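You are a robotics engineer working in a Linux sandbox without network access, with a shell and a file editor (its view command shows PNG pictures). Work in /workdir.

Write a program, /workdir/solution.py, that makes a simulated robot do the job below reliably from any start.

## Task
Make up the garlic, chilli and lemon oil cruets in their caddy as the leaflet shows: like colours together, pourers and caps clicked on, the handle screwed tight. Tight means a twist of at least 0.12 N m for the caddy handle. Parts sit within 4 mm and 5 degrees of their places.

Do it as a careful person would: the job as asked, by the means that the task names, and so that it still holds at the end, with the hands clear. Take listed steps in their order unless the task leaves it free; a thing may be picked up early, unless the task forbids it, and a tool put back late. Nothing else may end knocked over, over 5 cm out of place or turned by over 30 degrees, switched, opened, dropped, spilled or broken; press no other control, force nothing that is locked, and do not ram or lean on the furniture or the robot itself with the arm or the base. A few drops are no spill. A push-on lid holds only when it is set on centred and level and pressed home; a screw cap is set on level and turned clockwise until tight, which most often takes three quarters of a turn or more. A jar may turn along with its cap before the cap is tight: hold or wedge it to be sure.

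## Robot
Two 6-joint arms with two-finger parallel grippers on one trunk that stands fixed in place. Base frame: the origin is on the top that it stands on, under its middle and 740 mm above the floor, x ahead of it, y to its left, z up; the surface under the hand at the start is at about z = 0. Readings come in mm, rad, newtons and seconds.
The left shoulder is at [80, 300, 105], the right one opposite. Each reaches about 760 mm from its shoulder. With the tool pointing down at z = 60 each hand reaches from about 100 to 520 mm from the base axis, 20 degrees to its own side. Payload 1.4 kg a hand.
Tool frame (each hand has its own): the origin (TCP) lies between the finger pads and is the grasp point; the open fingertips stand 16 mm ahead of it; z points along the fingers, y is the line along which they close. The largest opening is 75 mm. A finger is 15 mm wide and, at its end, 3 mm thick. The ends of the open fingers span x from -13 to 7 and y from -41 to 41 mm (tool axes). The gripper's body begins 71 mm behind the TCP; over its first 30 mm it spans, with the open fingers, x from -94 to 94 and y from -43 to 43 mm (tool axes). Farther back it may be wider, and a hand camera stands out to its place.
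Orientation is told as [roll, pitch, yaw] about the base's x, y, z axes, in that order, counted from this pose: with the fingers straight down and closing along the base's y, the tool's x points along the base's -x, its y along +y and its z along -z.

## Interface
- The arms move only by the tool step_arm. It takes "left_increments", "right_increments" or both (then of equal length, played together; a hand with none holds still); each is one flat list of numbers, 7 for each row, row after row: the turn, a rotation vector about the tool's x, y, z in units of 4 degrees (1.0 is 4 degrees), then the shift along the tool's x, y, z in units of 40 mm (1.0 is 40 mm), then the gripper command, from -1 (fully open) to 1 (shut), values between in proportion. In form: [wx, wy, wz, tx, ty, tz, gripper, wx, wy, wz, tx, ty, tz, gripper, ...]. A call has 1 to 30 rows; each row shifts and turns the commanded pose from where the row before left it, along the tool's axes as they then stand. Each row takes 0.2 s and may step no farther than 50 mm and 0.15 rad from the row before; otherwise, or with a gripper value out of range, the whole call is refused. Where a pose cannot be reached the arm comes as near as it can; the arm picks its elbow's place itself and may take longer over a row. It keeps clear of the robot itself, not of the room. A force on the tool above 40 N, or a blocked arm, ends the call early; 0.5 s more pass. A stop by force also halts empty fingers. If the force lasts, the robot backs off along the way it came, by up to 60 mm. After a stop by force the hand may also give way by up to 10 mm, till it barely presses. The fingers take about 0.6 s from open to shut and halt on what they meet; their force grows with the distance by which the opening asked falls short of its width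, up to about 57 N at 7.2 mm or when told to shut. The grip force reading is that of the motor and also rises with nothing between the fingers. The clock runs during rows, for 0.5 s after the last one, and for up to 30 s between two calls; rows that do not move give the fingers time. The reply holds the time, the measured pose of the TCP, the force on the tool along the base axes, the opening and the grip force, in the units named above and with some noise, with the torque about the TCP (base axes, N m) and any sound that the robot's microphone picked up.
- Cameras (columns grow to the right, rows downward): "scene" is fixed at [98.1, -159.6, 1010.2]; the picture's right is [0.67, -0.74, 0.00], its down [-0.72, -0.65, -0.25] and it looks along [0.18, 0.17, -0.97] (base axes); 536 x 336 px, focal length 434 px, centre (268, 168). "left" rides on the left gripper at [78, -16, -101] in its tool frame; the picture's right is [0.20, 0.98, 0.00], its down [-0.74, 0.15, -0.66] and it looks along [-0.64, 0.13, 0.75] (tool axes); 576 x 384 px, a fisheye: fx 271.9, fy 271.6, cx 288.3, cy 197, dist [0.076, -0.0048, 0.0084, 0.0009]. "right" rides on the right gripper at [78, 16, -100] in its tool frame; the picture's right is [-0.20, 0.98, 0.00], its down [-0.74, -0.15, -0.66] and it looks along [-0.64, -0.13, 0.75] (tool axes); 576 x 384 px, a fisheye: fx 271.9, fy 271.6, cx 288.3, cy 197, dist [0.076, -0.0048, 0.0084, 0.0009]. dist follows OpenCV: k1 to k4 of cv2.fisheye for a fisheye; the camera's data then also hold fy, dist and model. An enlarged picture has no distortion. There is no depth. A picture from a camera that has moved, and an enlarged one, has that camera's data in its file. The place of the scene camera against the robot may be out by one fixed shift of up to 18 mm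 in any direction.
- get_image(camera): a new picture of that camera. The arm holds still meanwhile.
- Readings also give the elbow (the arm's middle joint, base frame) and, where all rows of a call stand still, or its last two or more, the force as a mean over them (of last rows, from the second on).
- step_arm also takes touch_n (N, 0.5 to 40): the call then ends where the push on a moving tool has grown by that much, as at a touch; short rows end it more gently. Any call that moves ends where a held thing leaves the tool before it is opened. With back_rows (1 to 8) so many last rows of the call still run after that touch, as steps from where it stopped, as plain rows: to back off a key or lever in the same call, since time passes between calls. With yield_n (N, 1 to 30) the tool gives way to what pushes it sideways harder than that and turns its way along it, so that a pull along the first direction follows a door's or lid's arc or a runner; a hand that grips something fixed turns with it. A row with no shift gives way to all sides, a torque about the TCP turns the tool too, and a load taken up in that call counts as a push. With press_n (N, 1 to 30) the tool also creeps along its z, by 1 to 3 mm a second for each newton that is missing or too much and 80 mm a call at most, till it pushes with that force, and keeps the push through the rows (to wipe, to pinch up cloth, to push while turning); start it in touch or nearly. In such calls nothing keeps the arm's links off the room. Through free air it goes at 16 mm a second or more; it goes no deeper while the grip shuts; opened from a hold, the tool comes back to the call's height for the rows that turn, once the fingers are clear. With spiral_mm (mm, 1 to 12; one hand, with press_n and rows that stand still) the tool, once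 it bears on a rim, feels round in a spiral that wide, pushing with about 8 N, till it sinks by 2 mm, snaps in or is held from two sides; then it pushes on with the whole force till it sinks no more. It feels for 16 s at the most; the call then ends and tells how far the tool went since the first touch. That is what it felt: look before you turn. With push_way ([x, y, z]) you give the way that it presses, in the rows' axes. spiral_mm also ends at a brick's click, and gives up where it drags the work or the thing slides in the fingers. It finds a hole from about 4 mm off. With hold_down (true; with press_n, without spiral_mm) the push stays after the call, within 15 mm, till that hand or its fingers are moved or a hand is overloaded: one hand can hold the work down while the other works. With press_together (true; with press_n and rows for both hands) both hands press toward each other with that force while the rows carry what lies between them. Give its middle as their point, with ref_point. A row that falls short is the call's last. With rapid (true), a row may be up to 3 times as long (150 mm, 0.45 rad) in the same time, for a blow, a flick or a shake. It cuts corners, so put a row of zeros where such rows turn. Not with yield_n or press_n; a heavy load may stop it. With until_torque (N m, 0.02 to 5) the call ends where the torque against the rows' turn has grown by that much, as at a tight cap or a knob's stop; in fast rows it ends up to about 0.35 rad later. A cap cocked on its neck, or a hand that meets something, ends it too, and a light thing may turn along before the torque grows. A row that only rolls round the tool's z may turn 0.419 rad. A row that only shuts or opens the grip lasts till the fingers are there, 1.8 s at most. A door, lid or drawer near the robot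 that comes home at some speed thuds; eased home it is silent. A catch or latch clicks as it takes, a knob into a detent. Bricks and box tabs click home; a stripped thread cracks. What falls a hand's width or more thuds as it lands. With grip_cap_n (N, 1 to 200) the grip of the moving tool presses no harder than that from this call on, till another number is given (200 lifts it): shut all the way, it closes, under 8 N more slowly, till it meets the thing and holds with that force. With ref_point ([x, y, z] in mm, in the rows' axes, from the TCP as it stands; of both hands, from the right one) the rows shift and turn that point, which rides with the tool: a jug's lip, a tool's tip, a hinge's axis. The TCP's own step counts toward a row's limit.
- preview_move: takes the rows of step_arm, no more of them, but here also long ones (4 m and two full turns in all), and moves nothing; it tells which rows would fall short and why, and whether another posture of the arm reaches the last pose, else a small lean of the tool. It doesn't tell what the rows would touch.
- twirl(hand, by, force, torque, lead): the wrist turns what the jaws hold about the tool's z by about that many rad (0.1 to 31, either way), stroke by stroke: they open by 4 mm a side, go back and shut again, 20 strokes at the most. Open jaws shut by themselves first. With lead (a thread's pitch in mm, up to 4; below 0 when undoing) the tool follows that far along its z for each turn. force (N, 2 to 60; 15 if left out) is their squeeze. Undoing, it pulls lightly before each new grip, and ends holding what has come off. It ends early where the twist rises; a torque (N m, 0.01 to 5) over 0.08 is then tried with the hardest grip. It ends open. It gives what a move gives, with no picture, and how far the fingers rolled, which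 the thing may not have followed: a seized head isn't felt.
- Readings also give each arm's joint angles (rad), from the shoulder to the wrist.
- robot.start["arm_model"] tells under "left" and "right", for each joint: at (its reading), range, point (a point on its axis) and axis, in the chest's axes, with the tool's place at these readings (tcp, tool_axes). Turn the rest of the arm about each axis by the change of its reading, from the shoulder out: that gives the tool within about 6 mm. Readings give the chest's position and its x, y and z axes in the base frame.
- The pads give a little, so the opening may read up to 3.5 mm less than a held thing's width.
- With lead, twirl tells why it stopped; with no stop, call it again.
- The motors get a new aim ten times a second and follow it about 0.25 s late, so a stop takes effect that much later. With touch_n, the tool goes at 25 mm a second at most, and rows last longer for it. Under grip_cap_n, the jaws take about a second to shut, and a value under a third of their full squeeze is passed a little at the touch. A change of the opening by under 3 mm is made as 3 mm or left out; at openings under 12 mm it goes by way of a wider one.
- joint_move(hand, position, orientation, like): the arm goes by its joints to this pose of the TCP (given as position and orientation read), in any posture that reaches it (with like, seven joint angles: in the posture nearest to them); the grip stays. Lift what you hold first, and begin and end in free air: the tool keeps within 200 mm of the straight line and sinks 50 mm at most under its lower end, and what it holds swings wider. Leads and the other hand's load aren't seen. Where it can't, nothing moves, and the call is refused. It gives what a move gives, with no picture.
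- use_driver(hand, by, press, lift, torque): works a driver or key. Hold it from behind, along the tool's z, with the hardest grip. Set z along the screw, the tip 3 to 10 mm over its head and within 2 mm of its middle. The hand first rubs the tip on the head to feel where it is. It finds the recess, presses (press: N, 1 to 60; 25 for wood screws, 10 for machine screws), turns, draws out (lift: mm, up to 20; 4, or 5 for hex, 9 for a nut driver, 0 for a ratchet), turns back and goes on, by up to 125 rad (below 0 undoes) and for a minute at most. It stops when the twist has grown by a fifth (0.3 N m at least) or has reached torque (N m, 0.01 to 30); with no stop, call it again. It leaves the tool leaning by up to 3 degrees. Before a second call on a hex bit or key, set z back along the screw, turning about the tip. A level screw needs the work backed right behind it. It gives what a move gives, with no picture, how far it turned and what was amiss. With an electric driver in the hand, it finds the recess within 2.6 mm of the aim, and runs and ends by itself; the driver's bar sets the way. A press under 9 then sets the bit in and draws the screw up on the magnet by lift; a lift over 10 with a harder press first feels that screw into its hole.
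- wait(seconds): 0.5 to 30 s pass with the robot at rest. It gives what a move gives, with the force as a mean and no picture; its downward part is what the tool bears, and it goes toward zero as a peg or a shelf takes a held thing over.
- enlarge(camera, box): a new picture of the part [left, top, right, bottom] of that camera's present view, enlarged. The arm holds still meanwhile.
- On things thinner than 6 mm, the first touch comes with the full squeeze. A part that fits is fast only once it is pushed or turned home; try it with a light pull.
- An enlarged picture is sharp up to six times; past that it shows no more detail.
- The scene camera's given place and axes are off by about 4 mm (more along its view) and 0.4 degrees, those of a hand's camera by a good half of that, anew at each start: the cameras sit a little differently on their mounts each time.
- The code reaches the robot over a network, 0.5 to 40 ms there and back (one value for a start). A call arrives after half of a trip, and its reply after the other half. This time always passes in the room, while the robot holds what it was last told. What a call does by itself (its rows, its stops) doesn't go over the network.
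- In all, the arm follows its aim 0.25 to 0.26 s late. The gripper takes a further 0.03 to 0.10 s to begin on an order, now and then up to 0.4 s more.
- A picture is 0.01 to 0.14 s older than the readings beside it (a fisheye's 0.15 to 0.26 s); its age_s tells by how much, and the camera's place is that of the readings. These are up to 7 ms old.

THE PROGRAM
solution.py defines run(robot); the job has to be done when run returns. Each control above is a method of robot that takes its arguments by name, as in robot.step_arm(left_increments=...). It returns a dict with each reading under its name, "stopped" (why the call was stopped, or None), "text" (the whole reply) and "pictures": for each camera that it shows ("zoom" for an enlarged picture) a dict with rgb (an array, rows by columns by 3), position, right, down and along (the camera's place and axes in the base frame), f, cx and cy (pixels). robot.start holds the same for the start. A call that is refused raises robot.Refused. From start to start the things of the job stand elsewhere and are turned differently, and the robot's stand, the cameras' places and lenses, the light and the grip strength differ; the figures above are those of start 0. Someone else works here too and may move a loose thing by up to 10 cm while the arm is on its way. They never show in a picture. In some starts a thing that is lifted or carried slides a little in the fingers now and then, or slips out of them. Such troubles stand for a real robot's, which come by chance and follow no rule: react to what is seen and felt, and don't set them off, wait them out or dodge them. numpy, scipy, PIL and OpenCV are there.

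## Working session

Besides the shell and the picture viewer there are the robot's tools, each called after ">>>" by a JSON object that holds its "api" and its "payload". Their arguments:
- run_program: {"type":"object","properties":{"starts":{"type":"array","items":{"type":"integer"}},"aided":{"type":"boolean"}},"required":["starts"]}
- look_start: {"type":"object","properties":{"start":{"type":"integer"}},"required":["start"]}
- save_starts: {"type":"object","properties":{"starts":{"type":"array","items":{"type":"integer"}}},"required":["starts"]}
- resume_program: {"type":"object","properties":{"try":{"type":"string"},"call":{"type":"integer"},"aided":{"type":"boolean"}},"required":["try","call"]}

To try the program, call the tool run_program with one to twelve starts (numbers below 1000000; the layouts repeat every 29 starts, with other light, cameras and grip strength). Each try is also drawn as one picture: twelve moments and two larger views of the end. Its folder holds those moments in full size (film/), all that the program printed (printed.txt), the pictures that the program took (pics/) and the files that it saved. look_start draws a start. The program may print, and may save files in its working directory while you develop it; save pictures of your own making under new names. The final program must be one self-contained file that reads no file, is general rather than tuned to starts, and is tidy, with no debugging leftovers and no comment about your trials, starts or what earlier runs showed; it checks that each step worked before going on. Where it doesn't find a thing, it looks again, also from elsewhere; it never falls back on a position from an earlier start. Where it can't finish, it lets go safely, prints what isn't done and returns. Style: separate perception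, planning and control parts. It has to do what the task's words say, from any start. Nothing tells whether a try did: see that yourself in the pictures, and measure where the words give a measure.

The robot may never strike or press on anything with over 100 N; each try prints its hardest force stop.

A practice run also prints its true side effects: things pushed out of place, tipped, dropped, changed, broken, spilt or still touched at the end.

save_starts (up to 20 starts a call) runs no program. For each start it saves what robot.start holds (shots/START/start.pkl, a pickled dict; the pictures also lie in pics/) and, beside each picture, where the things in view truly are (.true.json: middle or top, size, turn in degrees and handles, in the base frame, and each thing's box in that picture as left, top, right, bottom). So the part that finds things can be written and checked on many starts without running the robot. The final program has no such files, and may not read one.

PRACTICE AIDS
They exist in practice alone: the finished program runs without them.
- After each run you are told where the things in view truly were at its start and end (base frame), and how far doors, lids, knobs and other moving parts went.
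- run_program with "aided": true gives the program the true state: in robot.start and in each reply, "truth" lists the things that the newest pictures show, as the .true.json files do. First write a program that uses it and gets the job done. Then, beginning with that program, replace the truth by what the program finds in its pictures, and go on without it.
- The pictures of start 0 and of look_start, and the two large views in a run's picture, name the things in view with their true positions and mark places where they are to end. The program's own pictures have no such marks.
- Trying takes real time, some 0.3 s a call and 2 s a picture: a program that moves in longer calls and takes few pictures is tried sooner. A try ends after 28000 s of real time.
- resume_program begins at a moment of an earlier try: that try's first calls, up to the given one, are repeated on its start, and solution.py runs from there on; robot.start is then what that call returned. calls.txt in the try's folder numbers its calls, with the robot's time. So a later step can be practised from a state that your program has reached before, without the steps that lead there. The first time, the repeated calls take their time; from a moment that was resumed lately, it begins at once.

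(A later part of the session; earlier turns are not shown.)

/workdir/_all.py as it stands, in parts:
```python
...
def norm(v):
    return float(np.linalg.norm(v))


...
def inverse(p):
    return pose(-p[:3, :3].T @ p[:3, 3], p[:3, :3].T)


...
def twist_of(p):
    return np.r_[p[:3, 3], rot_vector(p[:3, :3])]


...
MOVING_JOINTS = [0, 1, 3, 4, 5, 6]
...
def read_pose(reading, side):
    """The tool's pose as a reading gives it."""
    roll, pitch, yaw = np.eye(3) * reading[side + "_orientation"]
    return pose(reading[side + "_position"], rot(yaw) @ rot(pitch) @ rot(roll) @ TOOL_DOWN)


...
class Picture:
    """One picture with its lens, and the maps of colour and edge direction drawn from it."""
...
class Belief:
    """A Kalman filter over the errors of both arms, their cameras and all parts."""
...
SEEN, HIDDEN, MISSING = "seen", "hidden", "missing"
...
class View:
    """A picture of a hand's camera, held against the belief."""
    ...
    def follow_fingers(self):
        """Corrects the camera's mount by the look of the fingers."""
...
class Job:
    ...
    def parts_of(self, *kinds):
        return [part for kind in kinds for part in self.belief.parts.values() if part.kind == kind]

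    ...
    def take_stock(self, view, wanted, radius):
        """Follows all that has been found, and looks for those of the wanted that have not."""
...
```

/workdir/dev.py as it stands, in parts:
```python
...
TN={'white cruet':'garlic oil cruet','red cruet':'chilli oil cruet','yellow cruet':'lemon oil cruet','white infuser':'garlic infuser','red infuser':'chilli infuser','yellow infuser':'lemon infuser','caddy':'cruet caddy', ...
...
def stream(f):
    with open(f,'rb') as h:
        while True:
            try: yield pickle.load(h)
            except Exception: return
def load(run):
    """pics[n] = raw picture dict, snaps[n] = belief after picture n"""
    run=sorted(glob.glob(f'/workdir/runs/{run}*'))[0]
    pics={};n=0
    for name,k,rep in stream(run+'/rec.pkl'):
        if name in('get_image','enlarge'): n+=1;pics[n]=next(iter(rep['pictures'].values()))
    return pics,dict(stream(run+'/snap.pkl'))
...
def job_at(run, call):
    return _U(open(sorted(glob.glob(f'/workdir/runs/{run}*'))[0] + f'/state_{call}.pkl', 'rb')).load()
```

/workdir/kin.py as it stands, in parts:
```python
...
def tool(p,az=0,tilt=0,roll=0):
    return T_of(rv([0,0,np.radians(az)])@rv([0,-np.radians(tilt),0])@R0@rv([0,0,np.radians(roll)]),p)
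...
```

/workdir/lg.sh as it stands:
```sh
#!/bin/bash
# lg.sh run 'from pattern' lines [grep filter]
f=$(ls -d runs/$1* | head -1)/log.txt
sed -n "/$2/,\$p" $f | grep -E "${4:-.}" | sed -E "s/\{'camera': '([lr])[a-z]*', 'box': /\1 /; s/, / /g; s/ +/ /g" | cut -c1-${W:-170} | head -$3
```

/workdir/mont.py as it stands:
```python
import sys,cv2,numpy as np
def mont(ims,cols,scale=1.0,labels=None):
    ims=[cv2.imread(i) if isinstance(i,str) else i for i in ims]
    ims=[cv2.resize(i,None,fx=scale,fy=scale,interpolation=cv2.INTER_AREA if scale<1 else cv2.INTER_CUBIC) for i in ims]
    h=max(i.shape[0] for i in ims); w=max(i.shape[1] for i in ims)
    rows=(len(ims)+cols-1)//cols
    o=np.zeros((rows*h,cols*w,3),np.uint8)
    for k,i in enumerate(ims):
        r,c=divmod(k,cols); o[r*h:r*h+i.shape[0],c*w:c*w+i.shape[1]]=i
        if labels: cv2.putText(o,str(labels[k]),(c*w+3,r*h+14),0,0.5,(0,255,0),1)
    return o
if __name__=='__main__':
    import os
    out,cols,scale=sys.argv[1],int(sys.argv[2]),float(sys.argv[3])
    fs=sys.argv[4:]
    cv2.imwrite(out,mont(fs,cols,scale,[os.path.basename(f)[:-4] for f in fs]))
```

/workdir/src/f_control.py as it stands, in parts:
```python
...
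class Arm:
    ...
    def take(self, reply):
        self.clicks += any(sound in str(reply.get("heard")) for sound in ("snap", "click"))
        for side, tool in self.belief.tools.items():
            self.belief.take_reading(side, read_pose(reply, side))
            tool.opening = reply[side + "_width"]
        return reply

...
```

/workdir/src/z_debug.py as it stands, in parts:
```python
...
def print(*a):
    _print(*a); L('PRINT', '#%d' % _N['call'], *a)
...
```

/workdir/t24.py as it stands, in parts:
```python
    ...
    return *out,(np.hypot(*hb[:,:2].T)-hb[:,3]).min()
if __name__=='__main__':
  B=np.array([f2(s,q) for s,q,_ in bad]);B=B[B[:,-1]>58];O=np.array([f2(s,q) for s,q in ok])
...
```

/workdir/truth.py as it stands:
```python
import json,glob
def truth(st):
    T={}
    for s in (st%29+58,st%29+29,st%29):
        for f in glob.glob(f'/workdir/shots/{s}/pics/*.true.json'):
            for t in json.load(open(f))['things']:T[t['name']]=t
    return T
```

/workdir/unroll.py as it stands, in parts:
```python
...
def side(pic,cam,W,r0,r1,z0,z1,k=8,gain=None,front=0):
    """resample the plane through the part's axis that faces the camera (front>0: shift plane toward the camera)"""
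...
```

View /workdir/m.png

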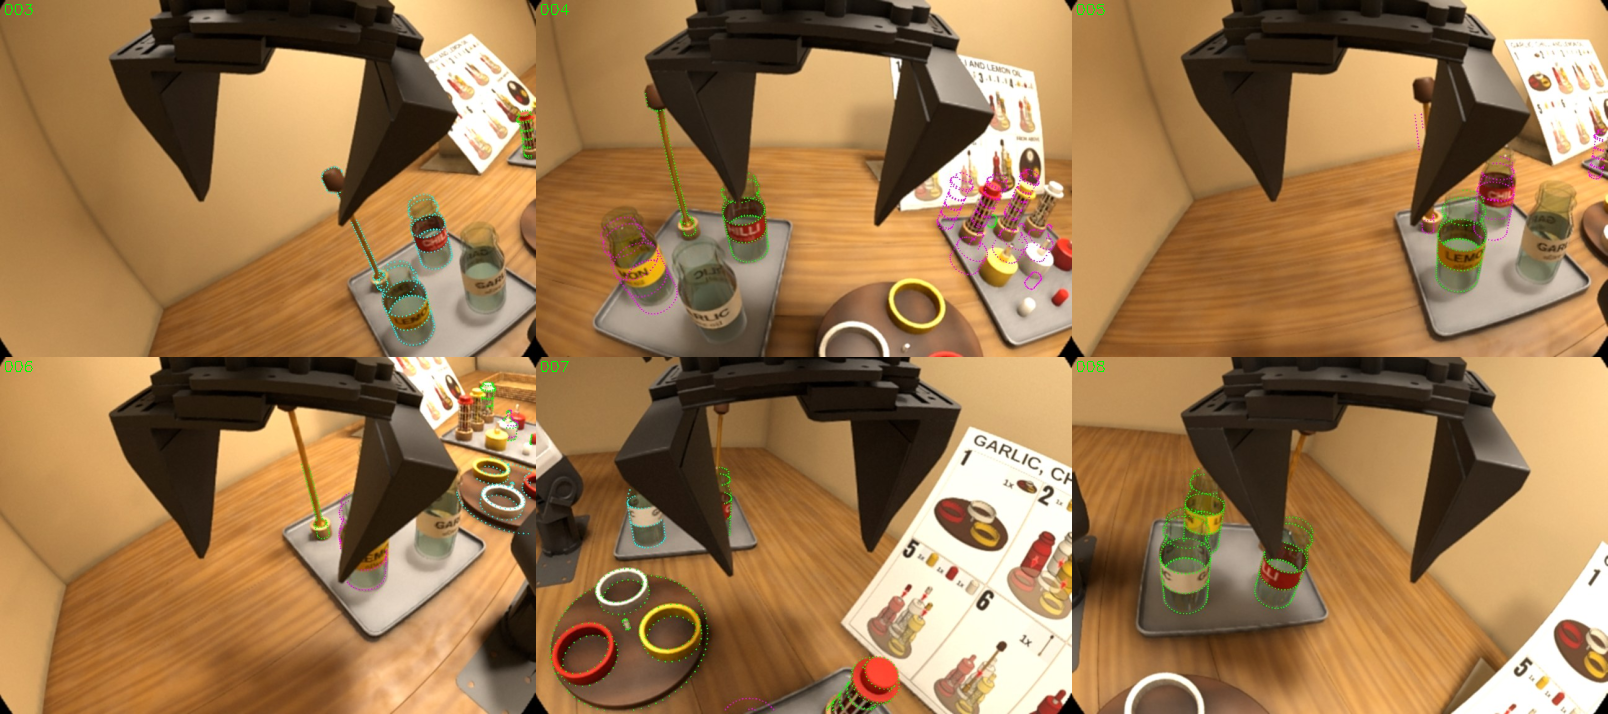

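```bash
cd /workdir && W=150 ./lg.sh 028_start139 '^#1 ' 140 '(PIC|infuser|pourer|cap )' | grep -v "False" | sed -E 's/ lean [0-9.]+//' | head -48; cat src/b_see.py | sed -n '/^def likely_starts/,/^def fit_outline/p'; sed -n '/^def fit_outline/,$p' src/b_see.py
```

```text
#5 PIC 1 {'camera': 'left'}
 FIND red pourer True m0.43 t1.0 s0 v1.00 b0.0; m0.38 t1.0 s0 v1.00 b0.0; m0.90 t0.9 s1 v1.00 b0.0; (array([ 274.8 -212.6 33. ]) 'lean 0')
 FIND yellow pourer True m0.40 t0.5 s0 v1.00 b0.0; m0.41 t0.5 s0 v1.00 b0.0; m0.85 t0.6 s1 v1.00 b0.0; (array([273.8 -58. 33. ]) 'lean 0')
 FIND red infuser True m0.73 t0.8 s0 v1.00 b0.0; m0.33 t0.4 s0 v0.93 b0.0; m0.73 t0.8 s0 v1.00 b0.0; (array([355.3 -61.6 53.5]) 'lean 0')
 FIND yellow infuser True m0.69 t0.8 s0 v1.00 b0.0; m0.69 t0.8 s0 v1.00 b0.0; m0.69 t0.8 s0 v1.00 b0.0; (array([ 354.6 -137.3 53.5]) 'lean 0')
 FIND red cap True m0.98 t1.0 s0 v1.00 b0.0; m0.98 t1.0 s0 v1.00 b0.0; (array([ 207. -137.6 15. ]) 'lean 0')
 FIND yellow cap True m0.66 t0.9 s1 v1.00 b0.0; m0.55 t1.0 s0 v1.00 b0.0; m0.84 t0.8 s0 v1.00 b0.0; (array([ 199.3 -227.4 10.1]) 'lean 89')
 FIND white pourer True m0.35 t1.5 s0 v1.00 b0.0; m0.35 t1.7 s0 v1.00 b0.0; m0.89 t1.4 s0 v1.00 b0.0; (array([ 275.2 -134.8 33. ]) 'lean 0')
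 FIND white infuser True m0.33 t1.6 s0 v1.00 b0.0; m0.28 t1.4 s0 v1.00 b0.0; m0.68 t1.5 s0 v1.00 b0.0; (array([ 355.2 -210.1 53.5]) 'lean 0')
 FIND white cap True m0.40 t1.3 s0 v1.00 b0.0; m0.52 t1.3 s2 v1.00 b0.0; m0.71 t1.3 s1 v1.00 b0.0; (array([ 368.8 -186.5 10.2]) 'lean 90')
#7 PIC 2 {'camera': 'left'}
 red pourer seen m0.92 t0.9 s2 v0.92 b7.6; d [ 8.68 2.44 -2.79] at [ 266. -216.5 33. ] 
 yellow pourer seen m0.87 t0.7 s1 v1.00 b1.3; d [0.13 1.67 0.68] at [277.2 -58.5 33. ] 
 red infuser seen m0.59 t0.6 s0 v0.56 b0.7; m0.61 t0.6 s0 v0.55 b4.7; d [ 0.23 -0.65 -0.46] at [358.5 -65.8 53.5] 
 yellow infuser seen m0.65 t0.8 s1 v0.95 b0.7; m0.72 t0.8 s0 v0.93 b5.0; d [ 0.34 -0.35 -0.74] at [ 356.9 -140.8 53.5] 
 red cap seen m0.97 t1.0 s2 v1.00 b0.6; d [ 0.47 0.31 -0.87] at [ 208.2 -133.8 15. ] 
 yellow cap seen m0.68 t0.8 s1 v1.00 b1.2; m0.82 t0.9 s1 v1.00 b5.1; d [ 1.47 -4.31 -0.05] at [ 199.4 -227.8 10.2] 
 white pourer seen m0.83 t1.4 s1 v1.00 b0.4; d [-0.37 0.41 0.1 ] at [ 275.1 -134.9 33. ] 
 white infuser seen m0.63 t1.5 s1 v1.00 b0.7; m0.70 t1.5 s0 v1.00 b5.0; d [ 0.04 0.24 -0.39] at [ 352.8 -212. 53.5] 
 white cap seen m0.59 t1.1 s0 v1.00 b1.1; m0.69 t1.2 s1 v1.00 b5.1; d [-4.8 4.03 -0.15] at [ 366.9 -182.4 9.9] 
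#9 PIC 3 {'camera': 'left'}
 red infuser seen m0.68 t0.7 s6 v0.76 b16.0; m0.66 t0.7 s5 v0.78 b16.6; d [ -1.61 -21.31 14.11] at [361.8 -64.4 53.5] 
#11 PIC 4 {'camera': 'left'}
 red pourer missing m0.28 t0.0 s1 v0.94 b7.8; m0.35 t0.0 s10 v0.96 b8.3; d [0. 0. 0.] at [ 273.5 -210. 33. ] 
 yellow pourer missing m0.28 t0.0 s6 v1.00 b6.8; m0.24 t0.0 s6 v1.00 b7.4; d [0. 0. 0.] at [279.6 -57.1 33. ] 
 red infuser missing m0.32 t0.0 s3 v1.00 b6.9; m0.34 t0.0 s6 v1.00 b7.3; d [0. 0. 0.] at [360.3 -62.9 53.5] 
 yellow infuser missing m0.42 t0.0 s1 v1.00 b7.5; m0.42 t0.0 s1 v1.00 b7.7; d [0. 0. 0.] at [ 357.5 -138.3 53.5] 
 red cap missing m0.04 t0.0 s0 v1.00 b4.9; m0.11 t0.0 s5 v1.00 b6.5; d [0. 0. 0.] at [ 209.4 -132.9 15. ] 
 white pourer hidden m0.53 t0.7 s0 v1.00 b4.8; m0.51 t0.7 s0 v1.00 b6.2; d [0. 0. 0.] at [ 276.1 -133.9 33. ] 
 white infuser missing m0.49 t0.3 s0 v1.00 b5.2; m0.47 t0.6 s5 v1.00 b6.2; d [0. 0. 0.] at [ 353.5 -212. 53.5] 
 white cap seen m0.68 t1.1 s17 v0.72 b4.8; m0.74 t1.0 s14 v0.69 b6.1; d [ -9.37 11.26 -16.77] at [ 364.9 -180. 9.4] 
#13 PIC 5 {'camera': 'left'}
 red infuser missing m0.44 t0.2 s3 v0.59 b4.8; m0.46 t0.2 s3 v0.61 b5.6; d [0. 0. 0.] at [354.3 -54.8 53.6] 
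#15 PIC 6 {'camera': 'left'}
 red pourer hidden m0.58 t0.5 s16 v0.96 b6.0; m0.63 t0.5 s14 v0.96 b7.8; d [0. 0. 0.] at [ 269.9 -203.7 33.1] 
 red cap seen m0.35 t0.3 s10 v0.46 b5.4; m0.97 t1.0 s18 v0.40 b7.3; d [-13.03 -18.45 12.68] at [ 202.9 -139.1 15. ] 
 white pourer seen m0.85 t1.3 s6 v0.63 b3.0; d [-7.5 -2.64 1.43] at [ 275.5 -131.1 33. ] 
 white infuser seen m0.50 t1.1 s0 v0.84 b1.4; m0.81 t1.2 s7 v0.76 b5.7; d [-4.37 9.42 -1.6 ] at [ 349.6 -198.7 52.9] 
#18 PIC 7 {'camera': 'right'}
 yellow pourer hidden m0.10 t0.0 s0 v0.18 b1.8; - d [0. 0. 0.] at [274.2 -51.8 33. ] 
 red infuser seen m0.21 t0.4 s3 v0.96 b2.2; m0.70 t0.9 s14 v0.84 b5.3; d [ 0.93 -19.17 -0.79] at [356.9 -74.1 53.4] 
#21 PIC 8 {'camera': 'left'}
#23 PIC 9 {'camera': 'left'}
 red infuser seen m0.69 t0.8 s5 v0.75 b4.6; m0.77 t0.8 s4 v0.73 b6.7; d [-4.59 -5.17 3.74] at [355.2 -75.2 53.3] 
 yellow infuser hidden m0.41 t0.3 s1 v0.34 b1.8; m0.62 t0.8 s8 v0.32 b6.3; d [0. 0. 0.] at [ 352.6 -134.2 53.5] 
#25 PIC 10 {'camera': 'left'}
#26 PIC 11 l [184 0 384 200]}
#30 PIC 12 l [151 5 411 265]}
def likely_starts(picture, seen_pose, outline, spread):
    """The shifts of seen_pose, within its spread, that match best.

    Also tells how coarse they are and how widely they were sought, in mm.
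    """
    middle = outline.points.mean(axis=0)
    carry = seen_pose[:3, :3] @ adjoint(pose(-middle))[:3]
    variances, axes = np.linalg.eigh(carry @ spread @ carry.T)
    sigmas = np.sqrt(np.maximum(variances, 1e-6))
    scale = pixels_per_mm(picture, seen_pose, outline)
    rates = picture.pixel_rates(apply(seen_pose, outline.points[::4])) @ axes
    seen_sigmas = sigmas * np.sqrt((rates ** 2).sum(axis=1).mean(axis=0)) / scale
    if seen_sigmas.max() < 0.6:
        return [seen_pose], 1.8, seen_sigmas.max()
    step = max(0.8, 1 / scale)
    while np.prod(2 * np.round(3 * seen_sigmas / step) + 1) > 2500:
        step *= 1.2
    counts = np.round(3 * seen_sigmas / step).astype(int)
    cells = np.array(list(itertools.product(*(np.arange(-n, n + 1) for n in counts))))
    grid = cells * step / seen_sigmas
    shifts = (grid * sigmas) @ axes.T
    sparse = subset(outline, slice(None, None, 1 + len(outline.points) // 150))
    scores = shift_scores(picture, seen_pose, sparse, shifts, step) - 0.01 * (grid ** 2).sum(axis=1)
    starts, least = [], scores.max() - 0.2
    while len(starts) < 4 and scores.max() > least:
        best = scores.argmax()
        starts.append(shifted(seen_pose, shifts[best]))
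        scores[np.linalg.norm(cells - cells[best], axis=1) * step < 2 + 2 * step] = -math.inf
    return starts, 1.5 + step, seen_sigmas.max()
def fit_outline(picture, seen_pose, outline, spread, start, slack_mm):
    """Draws an outline onto the picture's edges.

    spread is the covariance of a twist of seen_pose. The search begins at the
    pose start and looks slack_mm to either side of each edge. A seventh unknown
    takes up a swelling or shrinking of the whole outline by blur or glare.
    """
    scale = pixels_per_mm(picture, start, outline)
    fine = max(0.55, 0.22 * scale)
    prior = np.zeros((7, 7))
    prior[:6, :6] = np.linalg.inv(spread + np.diag([1e-4] * 3 + [1e-8] * 3))
    prior[6, 6] = 1 / (0.25 ** 2 + (0.05 * scale) ** 2)
    worth = outline.trust * min(1, INDEPENDENT_EDGES / outline.trust.sum()) / fine ** 2
    state = np.r_[twist_of(inverse(seen_pose) @ start), 0.0]
    for stage in (1.0, 0.6, 0.3):
        reach = math.ceil(max(3 * fine, stage * slack_mm * scale))
        uv, normals, rates = edge_pixels(picture, seen_pose @ motion(state[:6]), outline)
        distances, merits, inside = edge_candidates(
            picture, uv, normals, outline, reach, max(2, round(0.8 * scale)))
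        push = np.einsum("ni,nij->nj", normals, rates)
        jacobian = np.column_stack([push, np.cross(outline.points, push),
                                    outline.outward.any(axis=1)])
        origin, rows = np.r_[state[:6], 0.0], np.arange(len(uv))
        for width in np.geomspace(max(0.6 * reach, fine), max(0.25 * reach, fine), 6):
            misses = distances - (jacobian @ (state - origin))[:, None]
            weights = merits / (1 + (misses / width) ** 2) ** 2
            best = weights.argmax(axis=1)
            weights = weights[rows, best] * worth
            information = jacobian.T @ (jacobian * weights[:, None])
            pull = jacobian.T @ (weights * distances[rows, best]) + information @ origin
            state = np.linalg.solve(information + prior, pull)
    near = np.exp(-0.5 * (misses[rows, best] / (1.3 * fine)) ** 2)
    matched = np.average(near * ramp(merits[rows, best], 0.03, 0.3), weights=outline.trust)
    tinted = [inside[rows, best][outline.tints == colour].mean() / (0.5 if colour == WHITE else 1)
              for colour in COLOURS if (outline.tints == colour).sum() >= 6]
    swell = information[:6, 6] / (information[6, 6] + prior[6, 6])
    return Fit(seen_pose @ motion(state[:6]),
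               information[:6, :6] - np.outer(swell, information[6, :6]),
               pull[:6] - swell * pull[6], matched, min(tinted, default=1.0),
               state[:6] @ prior[:6, :6] @ state[:6])


def likely_starts(picture, seen_pose, outline, spread):
    """The shifts of seen_pose, within its spread, that match best.

    Also tells how coarse they are and how widely they were sought, in mm.
    """
    middle = outline.points.mean(axis=0)
    carry = seen_pose[:3, :3] @ adjoint(pose(-middle))[:3]
    variances, axes = np.linalg.eigh(carry @ spread @ carry.T)
    sigmas = np.sqrt(np.maximum(variances, 1e-6))
    scale = pixels_per_mm(picture, seen_pose, outline)
    rates = picture.pixel_rates(apply(seen_pose, outline.points[::4])) @ axes
    seen_sigmas = sigmas * np.sqrt((rates ** 2).sum(axis=1).mean(axis=0)) / scale
    if seen_sigmas.max() < 0.6:
        return [seen_pose], 1.8, seen_sigmas.max()
    step = max(0.8, 1 / scale)
    while np.prod(2 * np.round(3 * seen_sigmas / step) + 1) > 2500:
        step *= 1.2
    counts = np.round(3 * seen_sigmas / step).astype(int)
    cells = np.array(list(itertools.product(*(np.arange(-n, n + 1) for n in counts))))
    grid = cells * step / seen_sigmas
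    shifts = (grid * sigmas) @ axes.T
    sparse = subset(outline, slice(None, None, 1 + len(outline.points) // 150))
    scores = shift_scores(picture, seen_pose, sparse, shifts, step) - 0.01 * (grid ** 2).sum(axis=1)
    starts, least = [], scores.max() - 0.2
    while len(starts) < 4 and scores.max() > least:
        best = scores.argmax()
        starts.append(shifted(seen_pose, shifts[best]))
        scores[np.linalg.norm(cells - cells[best], axis=1) * step < 2 + 2 * step] = -math.inf
    return starts, 1.5 + step, seen_sigmas.max()
```

```bash
cd /workdir && python3 - <<'E'
exec(open('dev.py').read())
pics,snaps=load('028_start139')
a=cv2.imread('runs/028_start139/ov/003.jpg')[40:330,660:];b=cv2.imread('runs/028_start139/ov/001.jpg')
raw=cv2.resize(pics[3]['rgb'][::-1,::-1,::-1],None,fx=1.5,fy=1.5,interpolation=cv2.INTER_CUBIC)[40:330,660:]
cv2.imwrite('m.png',np.hstack([cv2.resize(np.hstack([a,raw]),(810,576),interpolation=cv2.INTER_CUBIC),b]))
J=job_at('028_start139',182 if 0 else sorted(int(f.split('_')[-1][:-4]) for f in glob.glob('runs/028_start139/state_*'))[-1])
for s,t in J.belief.tools.items(): print(s,np.degrees(t.errors).reshape(4,6).round(1))
E
```

```text
left [[ 0.8 -1.7 -2.7 -4.8 -1.2 -1.4]
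 [ 0.4 -0.2  0.8  0.6  0.1  0.3]
 [ 0.   0.2  0.5  0.7  0.9 -0.1]
 [ 0.  -0.   0.  -0.   0.  -0. ]]
right [[-0.7  1.3 -0.4  0.7  1.4  3.9]
 [-0.9 -0.2 -0.4  0.2 -0.5  0. ]
 [ 0.   0.   0.   0.2  0.3  0. ]
 [ 0.1  0.1  0.1  0.1  0.1 -0.1]]
```

View /workdir/m.png

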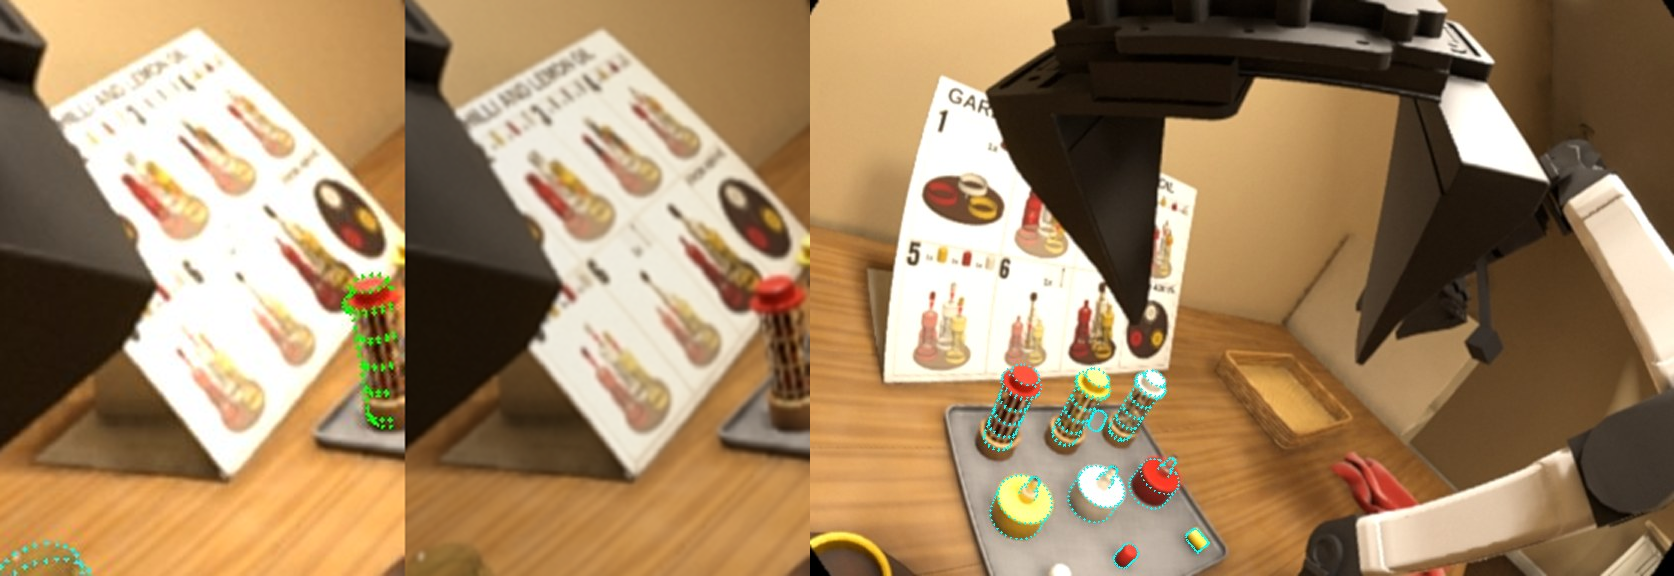

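```bash
cd /workdir && cat > t29.py <<'E'
exec(open('dev.py').read())
run=sys.argv[1];n=0
for i,(nm,k,r) in enumerate(stream(f'runs/{run}/rec.pkl')):
    if i==0: S=r;B=Belief(S)
    if 'left_position' in r: last=r;lk=k
    if nm in('get_image','enlarge'):
        n+=1;P=next(iter(r['pictures'].values()));s=k['camera']
        G=Picture(P,None).given_pose;C=read_pose(last,s)@B.tools[s].camera.local
        d=twist_of(inverse(C)@G)
        print(n,s[0],d[:3].round(1),np.degrees(d[3:]).round(2),P.get('age_s'),np.degrees(last[s+'_joint angles'])[MOVING_JOINTS].round(),len(lk[s+'_increments'])//7 if s+'_increments' in lk else '')
        if n>=int(sys.argv[2]): break
E
python3 t29.py 028_start139 9; cat t16.py
```

```text
1 l [-0.9 -0.2  1. ] [ 0.02  0.01 -0.07] 0.165 [57. -3. 76. 71. 70. 19.] 20
2 l [-0.4  0.1  0.4] [ 0.04  0.04 -0.09] 0.165 [ 65. -16.  87.  83.  79.  19.] 7
3 l [ 0.2  0.7 -0.4] [ 0.07  0.05 -0.02] 0.175 [-56. -38. 100.  84.  72. -76.] 21
4 l [-0.   0.4 -0.2] [ 0.1  -0.02  0.02] 0.176 [ 44. -23. 107.  85. 102.  29.] 14
5 l [-0.4  0.3 -0.2] [ 0.05  0.03 -0.04] 0.179 [-55. -22. 108.  80.  74. -73.] 14
6 l [-0.2  0.2  0.3] [ 0.07 -0.04 -0.02] 0.157 [-43. -23. 114.  75.  86. -84.] 7
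7 r [0.7 0.7 0. ] [-0.06 -0.03 -0.03] 0.225 [ 56.  12.  78.  69.  97. -21.] 22
8 l [ 0.6 -0.2 -0.4] [-0.03  0.07 -0.03] 0.169 [ 37. -14. 103.  75. 110.  82.] 12
9 l [-0.6 -0.3 -0.2] [ 0.03 -0.02  0.04] 0.161 [ 16. -29. 111.  73.  88.  30.] 10
# offline: replay the survey's finding on logged views.  t16.py run npics
exec(open('t11.py').read().split("\nif __"+"name__")[0])
run=sys.argv[1]; st=int(run.split('start')[1]); T=truth(st%29 if st>68 else st)
pics,snaps=load(run); S=next(stream(sorted(glob.glob(f'/workdir/runs/{run}*'))[0]+'/rec.pkl'))[2]
for n in range(1,int(sys.argv[2])+1):
    if n not in snaps: continue
    s=snaps[n]; B=Belief(S); tool=B.tools[s['side']]
    tool.set_reading(s['tool']); tool.camera.local=inverse(tool.pose)@s['camera']; tool.opening=s['opening']; B.covariance*=1e-2
    o=B.tools[other_side(s['side'])]; o.set_reading(o.kinematics.chain(parking_joints(o.kinematics))[0])
    v=View(B,tool,Picture(pics[n],s['wood'])); out=[]; t0=time.time()
    for k in ("caddy", "pourer", "infuser", "cruet", "cap", "handle"):
        for p in B.parts.values():
            if p.kind!=k: continue
            c=np.array(T[TN[p.name]]['centre']); u=v.picture.project(apply(inverse(s['camera']),[c]))
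            if v.find(p,c*[1,1,0]+[60,0,0],330): e=norm((p.middle-c)[:2]); out.append('%s%s:%.0f%s'%(p.name[0],k[:3],e,'!!' if e>35 else ''))
            elif v.picture.holds(u,20)[0] and v.in_sight(apply(inverse(s['camera']),[c]))[0]: out.append('%s%s:-'%(p.name[0],k[:3]))
    print(run,n,s['side'][0],'%.0fs'%(time.time()-t0),' '.join(out),flush=True)
```

```bash
cd /workdir && cat > t30.py <<'E'
# offline: replay the survey on the recorded pictures with the present code.  t30.py run npics [v]
exec(open('dev.py').read())
def replay(run,N,verbose):
    st=int(run.split('start')[1]);T=truth(st%29 if st>68 else st);n=0
    for i,(nm,k,r) in enumerate(stream(f'runs/{run}/rec.pkl')):
        if i==0:
            J=Job(type('R',(),{'start':r}));B=J.belief;parts=J.parts_of("caddy", "pourer", "infuser", "cruet", "cap", "handle")
            for arm in J.arms.values():
                J.finger_looks[arm.side]+=View(B,arm.tool,Picture(r['pictures'][arm.side],arm.wood)).follow_fingers()
        elif 'left_position' in r: J.arms['left'].take(r)
        elif nm=='get_image':
            n+=1;arm=J.arms[k['camera']];v=View(B,arm.tool,Picture(next(iter(r['pictures'].values())),arm.wood))
            if J.finger_looks[arm.side]<3: J.finger_looks[arm.side]+=v.follow_fingers()
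            ver={};f=v.follow
            def g(p,*a): ver[p.name]=x=f(p,*a);return x
            v.follow=g
            J.take_stock(v,[p for p in parts if not J.is_sure(p)] if hasattr(J,'is_sure') else [p for p in parts if not p.found or J.sightings[p]<2],200+15*(n-1))
            errs={p:p.middle-T[TN[p.name]]['centre'] for p in parts if p.found};m=np.median(list(errs.values()),axis=0) if errs else 0
            if verbose or n==N:
                print(run[-3:],n,arm.side[0],'off',np.round(m),' '.join('%s%s%s%.0f%s'%(p.name[0],p.kind[:3],{SEEN:':',HIDDEN:'_',MISSING:'!'}.get(ver.get(p.name),'+'),norm(e-m),'' if p.upright else 'L') for p,e in errs.items()))
                if verbose>1: print('   ',np.degrees(arm.tool.errors[:18]).round(1),np.degrees(np.sqrt(np.diag(B.covariance)[arm.tool.span][:6])).round(1),twist_of(inverse(inverse(read_pose(J.robot.start,arm.side))@arm.tool.lens.given_pose)@arm.tool.camera.local)*[1,1,1,57,57,57])
            if n>=N: break
        elif nm=='enlarge': break
if __name__=='__main__':
    for run in sys.argv[1].split(','): replay(run,int(sys.argv[2]),int(sys.argv[3]) if len(sys.argv)>3 else 0)
E
python3 t30.py 028_start139 9 2
```

```text
139 1 l off [12. 19. -0.] wpou+1 rpou+6 ypou+1 winf+1 rinf+3 yinf+2 wcap+201L rcap+1 ycap+2L
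    [ 0.1 -0.7 -0.4 -0.5 -0.2 -0.4  0.   0.   0.  -0.   0.  -0.   0.  -0.  -0.4 -0.1 -0.   0. ] [1.6 1.7 1.9 1.3 1.2 1.5] [ 1.99  1.85  1.97 -0.01  0.05 -0.07]
139 2 l off [15. 19. -0.] wpou:2 rpou:7 ypou:3 winf:1 rinf:5 yinf:2 wcap:195L rcap:3 ycap:3L
    [-1.7 -0.5 -0.7  0.9 -2.3 -2.8 -0.2  0.2 -0.   0.1 -0.  -0.1  0.   0.2 -0.7  0.  -0.   0. ] [0.9 1.5 1.8 0.9 0.6 0.9] [ 2.08  1.88  1.94  0.01  0.01 -0.06]
139 3 l off [15. 17. -0.] wpou_3 rpou_7 ypou_4 winf_0 rinf:5 yinf_3 rcru+14 ycru+21 wcap_196L rcap_4 ycap_3L hhan+20
    [-2.4 -1.3 -0.6  0.  -2.2 -3.1  0.6  0.4 -0.1 -0.1  0.   0.5  0.   0.2 -0.5 -0.3 -0.1 -0. ] [0.8 0.9 1.8 0.8 0.6 0.7] [ 1.86  2.02  2.    0.1   0.11 -0.04]
139 4 l off [10. 25. -0.] wpou_2 rpou!5 ypou!3 winf!0 rinf!4 yinf!2 rcru:29 ycru_28 wcap:196L rcap!2 ycap_5L hhan:24
    [-2.4 -3.2 -0.4  0.4 -2.3 -2.2  0.7  0.6 -0.3 -0.1 -0.6  0.9  0.   0.3 -0.3 -0.5  0.3  0.1] [0.8 0.8 1.8 0.7 0.4 0.6] [ 1.8   2.15  2.1   0.2   0.13 -0.03]
139 5 l off [11. 24. -0.] wpou_2 rpou_6 ypou_3 winf_0 rinf!4 yinf_2 rcru!30 ycru:37 wcap_196L rcap_2 ycap_5L hhan_25
    [-2.  -3.4 -1.1 -0.4 -1.9 -2.   0.6  0.6 -0.  -0.1 -0.6  0.9  0.   0.3 -0.  -0.3  0.3  0.1] [0.8 0.8 1.7 0.6 0.4 0.6] [ 1.74  2.23  2.13  0.26  0.16 -0.03]
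139 6 l off [12. 21. -0.] ccad+21 wpou:4 rpou_8 ypou_4 winf:13 rinf_3 yinf_2 rcru_28 ycru_32 wcap_196L rcap:1 ycap_3L hhan:23
    [-1.1 -4.1 -0.6 -2.  -1.3 -1.6  0.1  0.8 -0.2  0.3 -0.3  0.1  0.   0.3  0.1  0.3 -0.3  0. ] [0.7 0.7 1.7 0.5 0.3 0.5] [ 1.56  2.58  2.28  0.5   0.24 -0.  ]
139 7 r off [12. 11. -0.] ccad:12 wpou_11 rpou_15 ypou_12 winf_20 rinf:7 yinf_9 wcru+13 rcru:10 ycru_22 wcap_192L rcap_9 ycap_5L hhan_14
    [-1.4  1.8 -0.4  1.1  0.8  0.9 -0.2 -0.   0.  -0.   0.  -0.   0.   0.2 -0.4  0.1 -0.   0. ] [0.8 1.4 1.9 0.8 0.6 1. ] [-0.97 -1.06  1.67  0.12 -0.05 -0.07]
139 8 l off [12. 10. -0.] ccad_9 wpou_11 rpou_15 ypou_11 winf_20 rinf_7 yinf_9 wcru:5 rcru:5 ycru:7 wcap_191L rcap_9 ycap_5L hhan_15
    [-0.3 -3.7 -1.  -2.8 -1.3 -1.   0.   0.7  0.   0.6 -0.8  0.4  0.   0.3  0.2  0.4  0.3  0. ] [0.6 0.7 1.7 0.5 0.3 0.4] [ 1.54  2.55  2.2   0.46  0.25 -0.  ]
139 9 l off [10. 13. -0.] ccad_11 wpou_11 rpou_15 ypou_11 winf_20 rinf:8 yinf_10 wcru:6 rcru:5 ycru:5 wcap_192L rcap_8 ycap_5L hhan:6
    [-0.4 -3.8 -1.8 -2.7 -1.1 -0.9  0.2  0.5 -0.   0.9 -0.7  0.5  0.   0.2  0.4  0.1  0.3 -0. ] [0.6 0.7 1.6 0.4 0.3 0.4] [ 1.62  2.31  2.07  0.28  0.21 -0.02]
```

```bash
cd /workdir && sed 's/"cap", "handle")$/"cap", "handle"); parts=[p for p in parts if p.name!="white cap"]/' t30.py > t31.py && python3 t31.py 028_start139 6 2 | cut -c1-230
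```

```text
139 1 l off [14. 20. -0.] wpou+1 rpou+5 ypou+1 winf+1 rinf+2 yinf+2 rcap+2 ycap+4L
    [-0.1 -0.7 -0.4 -0.6 -0.  -0.2 -0.   0.   0.  -0.   0.  -0.   0.  -0.1 -0.4 -0.1 -0.   0. ] [1.6 1.8 1.9 1.3 1.2 1.5] [ 1.98  1.85  1.97 -0.01  0.05 -0.07]
139 2 l off [14. 19. -0.] wpou:1 rpou:6 ypou:3 winf:1 rinf:6 yinf:3 rcap:2 ycap:4L
    [-1.6 -0.5 -0.7  0.9 -2.3 -2.8 -0.2  0.2 -0.   0.1 -0.  -0.1  0.   0.2 -0.7  0.  -0.   0. ] [0.9 1.5 1.8 0.9 0.6 0.9] [ 2.08  1.88  1.94  0.    0.01 -0.06]
139 3 l off [15. 16. -0.] wpou_3 rpou_7 ypou_5 winf_0 rinf:6 yinf_3 rcru+13 ycru+19 rcap_4 ycap_2L hhan+19
    [-2.3 -1.2 -0.6 -0.  -2.2 -3.1  0.6  0.3 -0.1 -0.1  0.   0.5  0.   0.2 -0.5 -0.3 -0.1 -0. ] [0.8 0.9 1.8 0.8 0.6 0.7] [ 1.86  2.01  2.01  0.1   0.1  -0.04]
139 4 l off [14. 17. -0.] ccad+26 wpou_3 rpou!7 ypou!5 winf!0 rinf!6 yinf!3 rcru:18 ycru_20 rcap!4 ycap_3L hhan:18
    [-2.2 -2.  -1.1  0.6 -1.8 -3.   0.4  0.4  0.4 -0.1  0.6  0.3  0.   0.2 -0.2 -1.3 -0.6  0. ] [0.8 0.8 1.8 0.7 0.4 0.6] [ 1.76  2.    2.05  0.1   0.15 -0.04]
139 5 l off [15. 16. -0.] ccad_25 wpou_3 rpou_7 ypou_4 winf_0 rinf!5 yinf_3 rcru_18 ycru:28 rcap_4 ycap_3L hhan_18
    [-2.  -2.1 -1.4 -0.2 -1.6 -2.9  0.4  0.4  0.6 -0.   0.6  0.4  0.   0.2 -0.1 -0.9 -0.6  0.1] [0.8 0.8 1.7 0.6 0.4 0.6] [ 1.67  2.08  2.09  0.16  0.18 -0.04]
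139 6 l off [18. 13. -0.] ccad:13 wpou:1 rpou:5 ypou_2 winf:6 rinf_4 yinf:3 rcru_13 ycru:14 rcap:1 ycap_6L hhan:11
    [-1.4 -1.5 -0.7 -2.3 -1.  -2.  -0.1  0.4  0.5  0.2  1.3  0.2  0.   0.2 -0.2  0.2 -1.3  0. ] [0.7 0.7 1.7 0.5 0.3 0.5] [ 1.29  2.26  2.22  0.3   0.34 -0.02]
```

```bash
cd /workdir && ls && wc -l src/*.py && cat cfg.json && cp -r src src_bak7
```

```text
__pycache__
_all.py
build.py
cal0.pkl
cal0.py
cal1.pkl
cal1.py
cal2.py
cfg.json
colstat.py
dev.py
e1.py
e10.py
e11.py
e12.py
e13.py
e2.py
e3.py
e4.py
e5.py
e6.py
e7.py
e8.py
e9.py
ed.py
exp_drop.py
fingercal.py
kin.py
lg.sh
m.png
mont.py
pics
rect.py
rig.py
runs
shots
showlog.py
solution.py
src
src_bak3
src_bak4
src_bak5
src_bak6
start0
summ.sh
t1.py
t10.py
t11.py
t12.py
t13.py
t14.py
t15.py
t16.py
t17.py
t18.py
t19.py
t2.py
t20.py
t21.py
t22.py
t23.py
t24.py
t25.py
t26.py
t27.py
t28.py
t29.py
t3.py
t30.py
t31.py
t4.py
t5.py
t6.py
t7.py
t8.py
t9.py
traycal.py
truth.py
unroll.py
view
vis0.py
   393 src/a_model.py
   384 src/b_see.py
   327 src/c_belief.py
   373 src/d_eyes.py
   620 src/e_plan.py
   185 src/f_control.py
   572 src/g_job.py
   120 src/z_debug.py
  2974 total
{}
```

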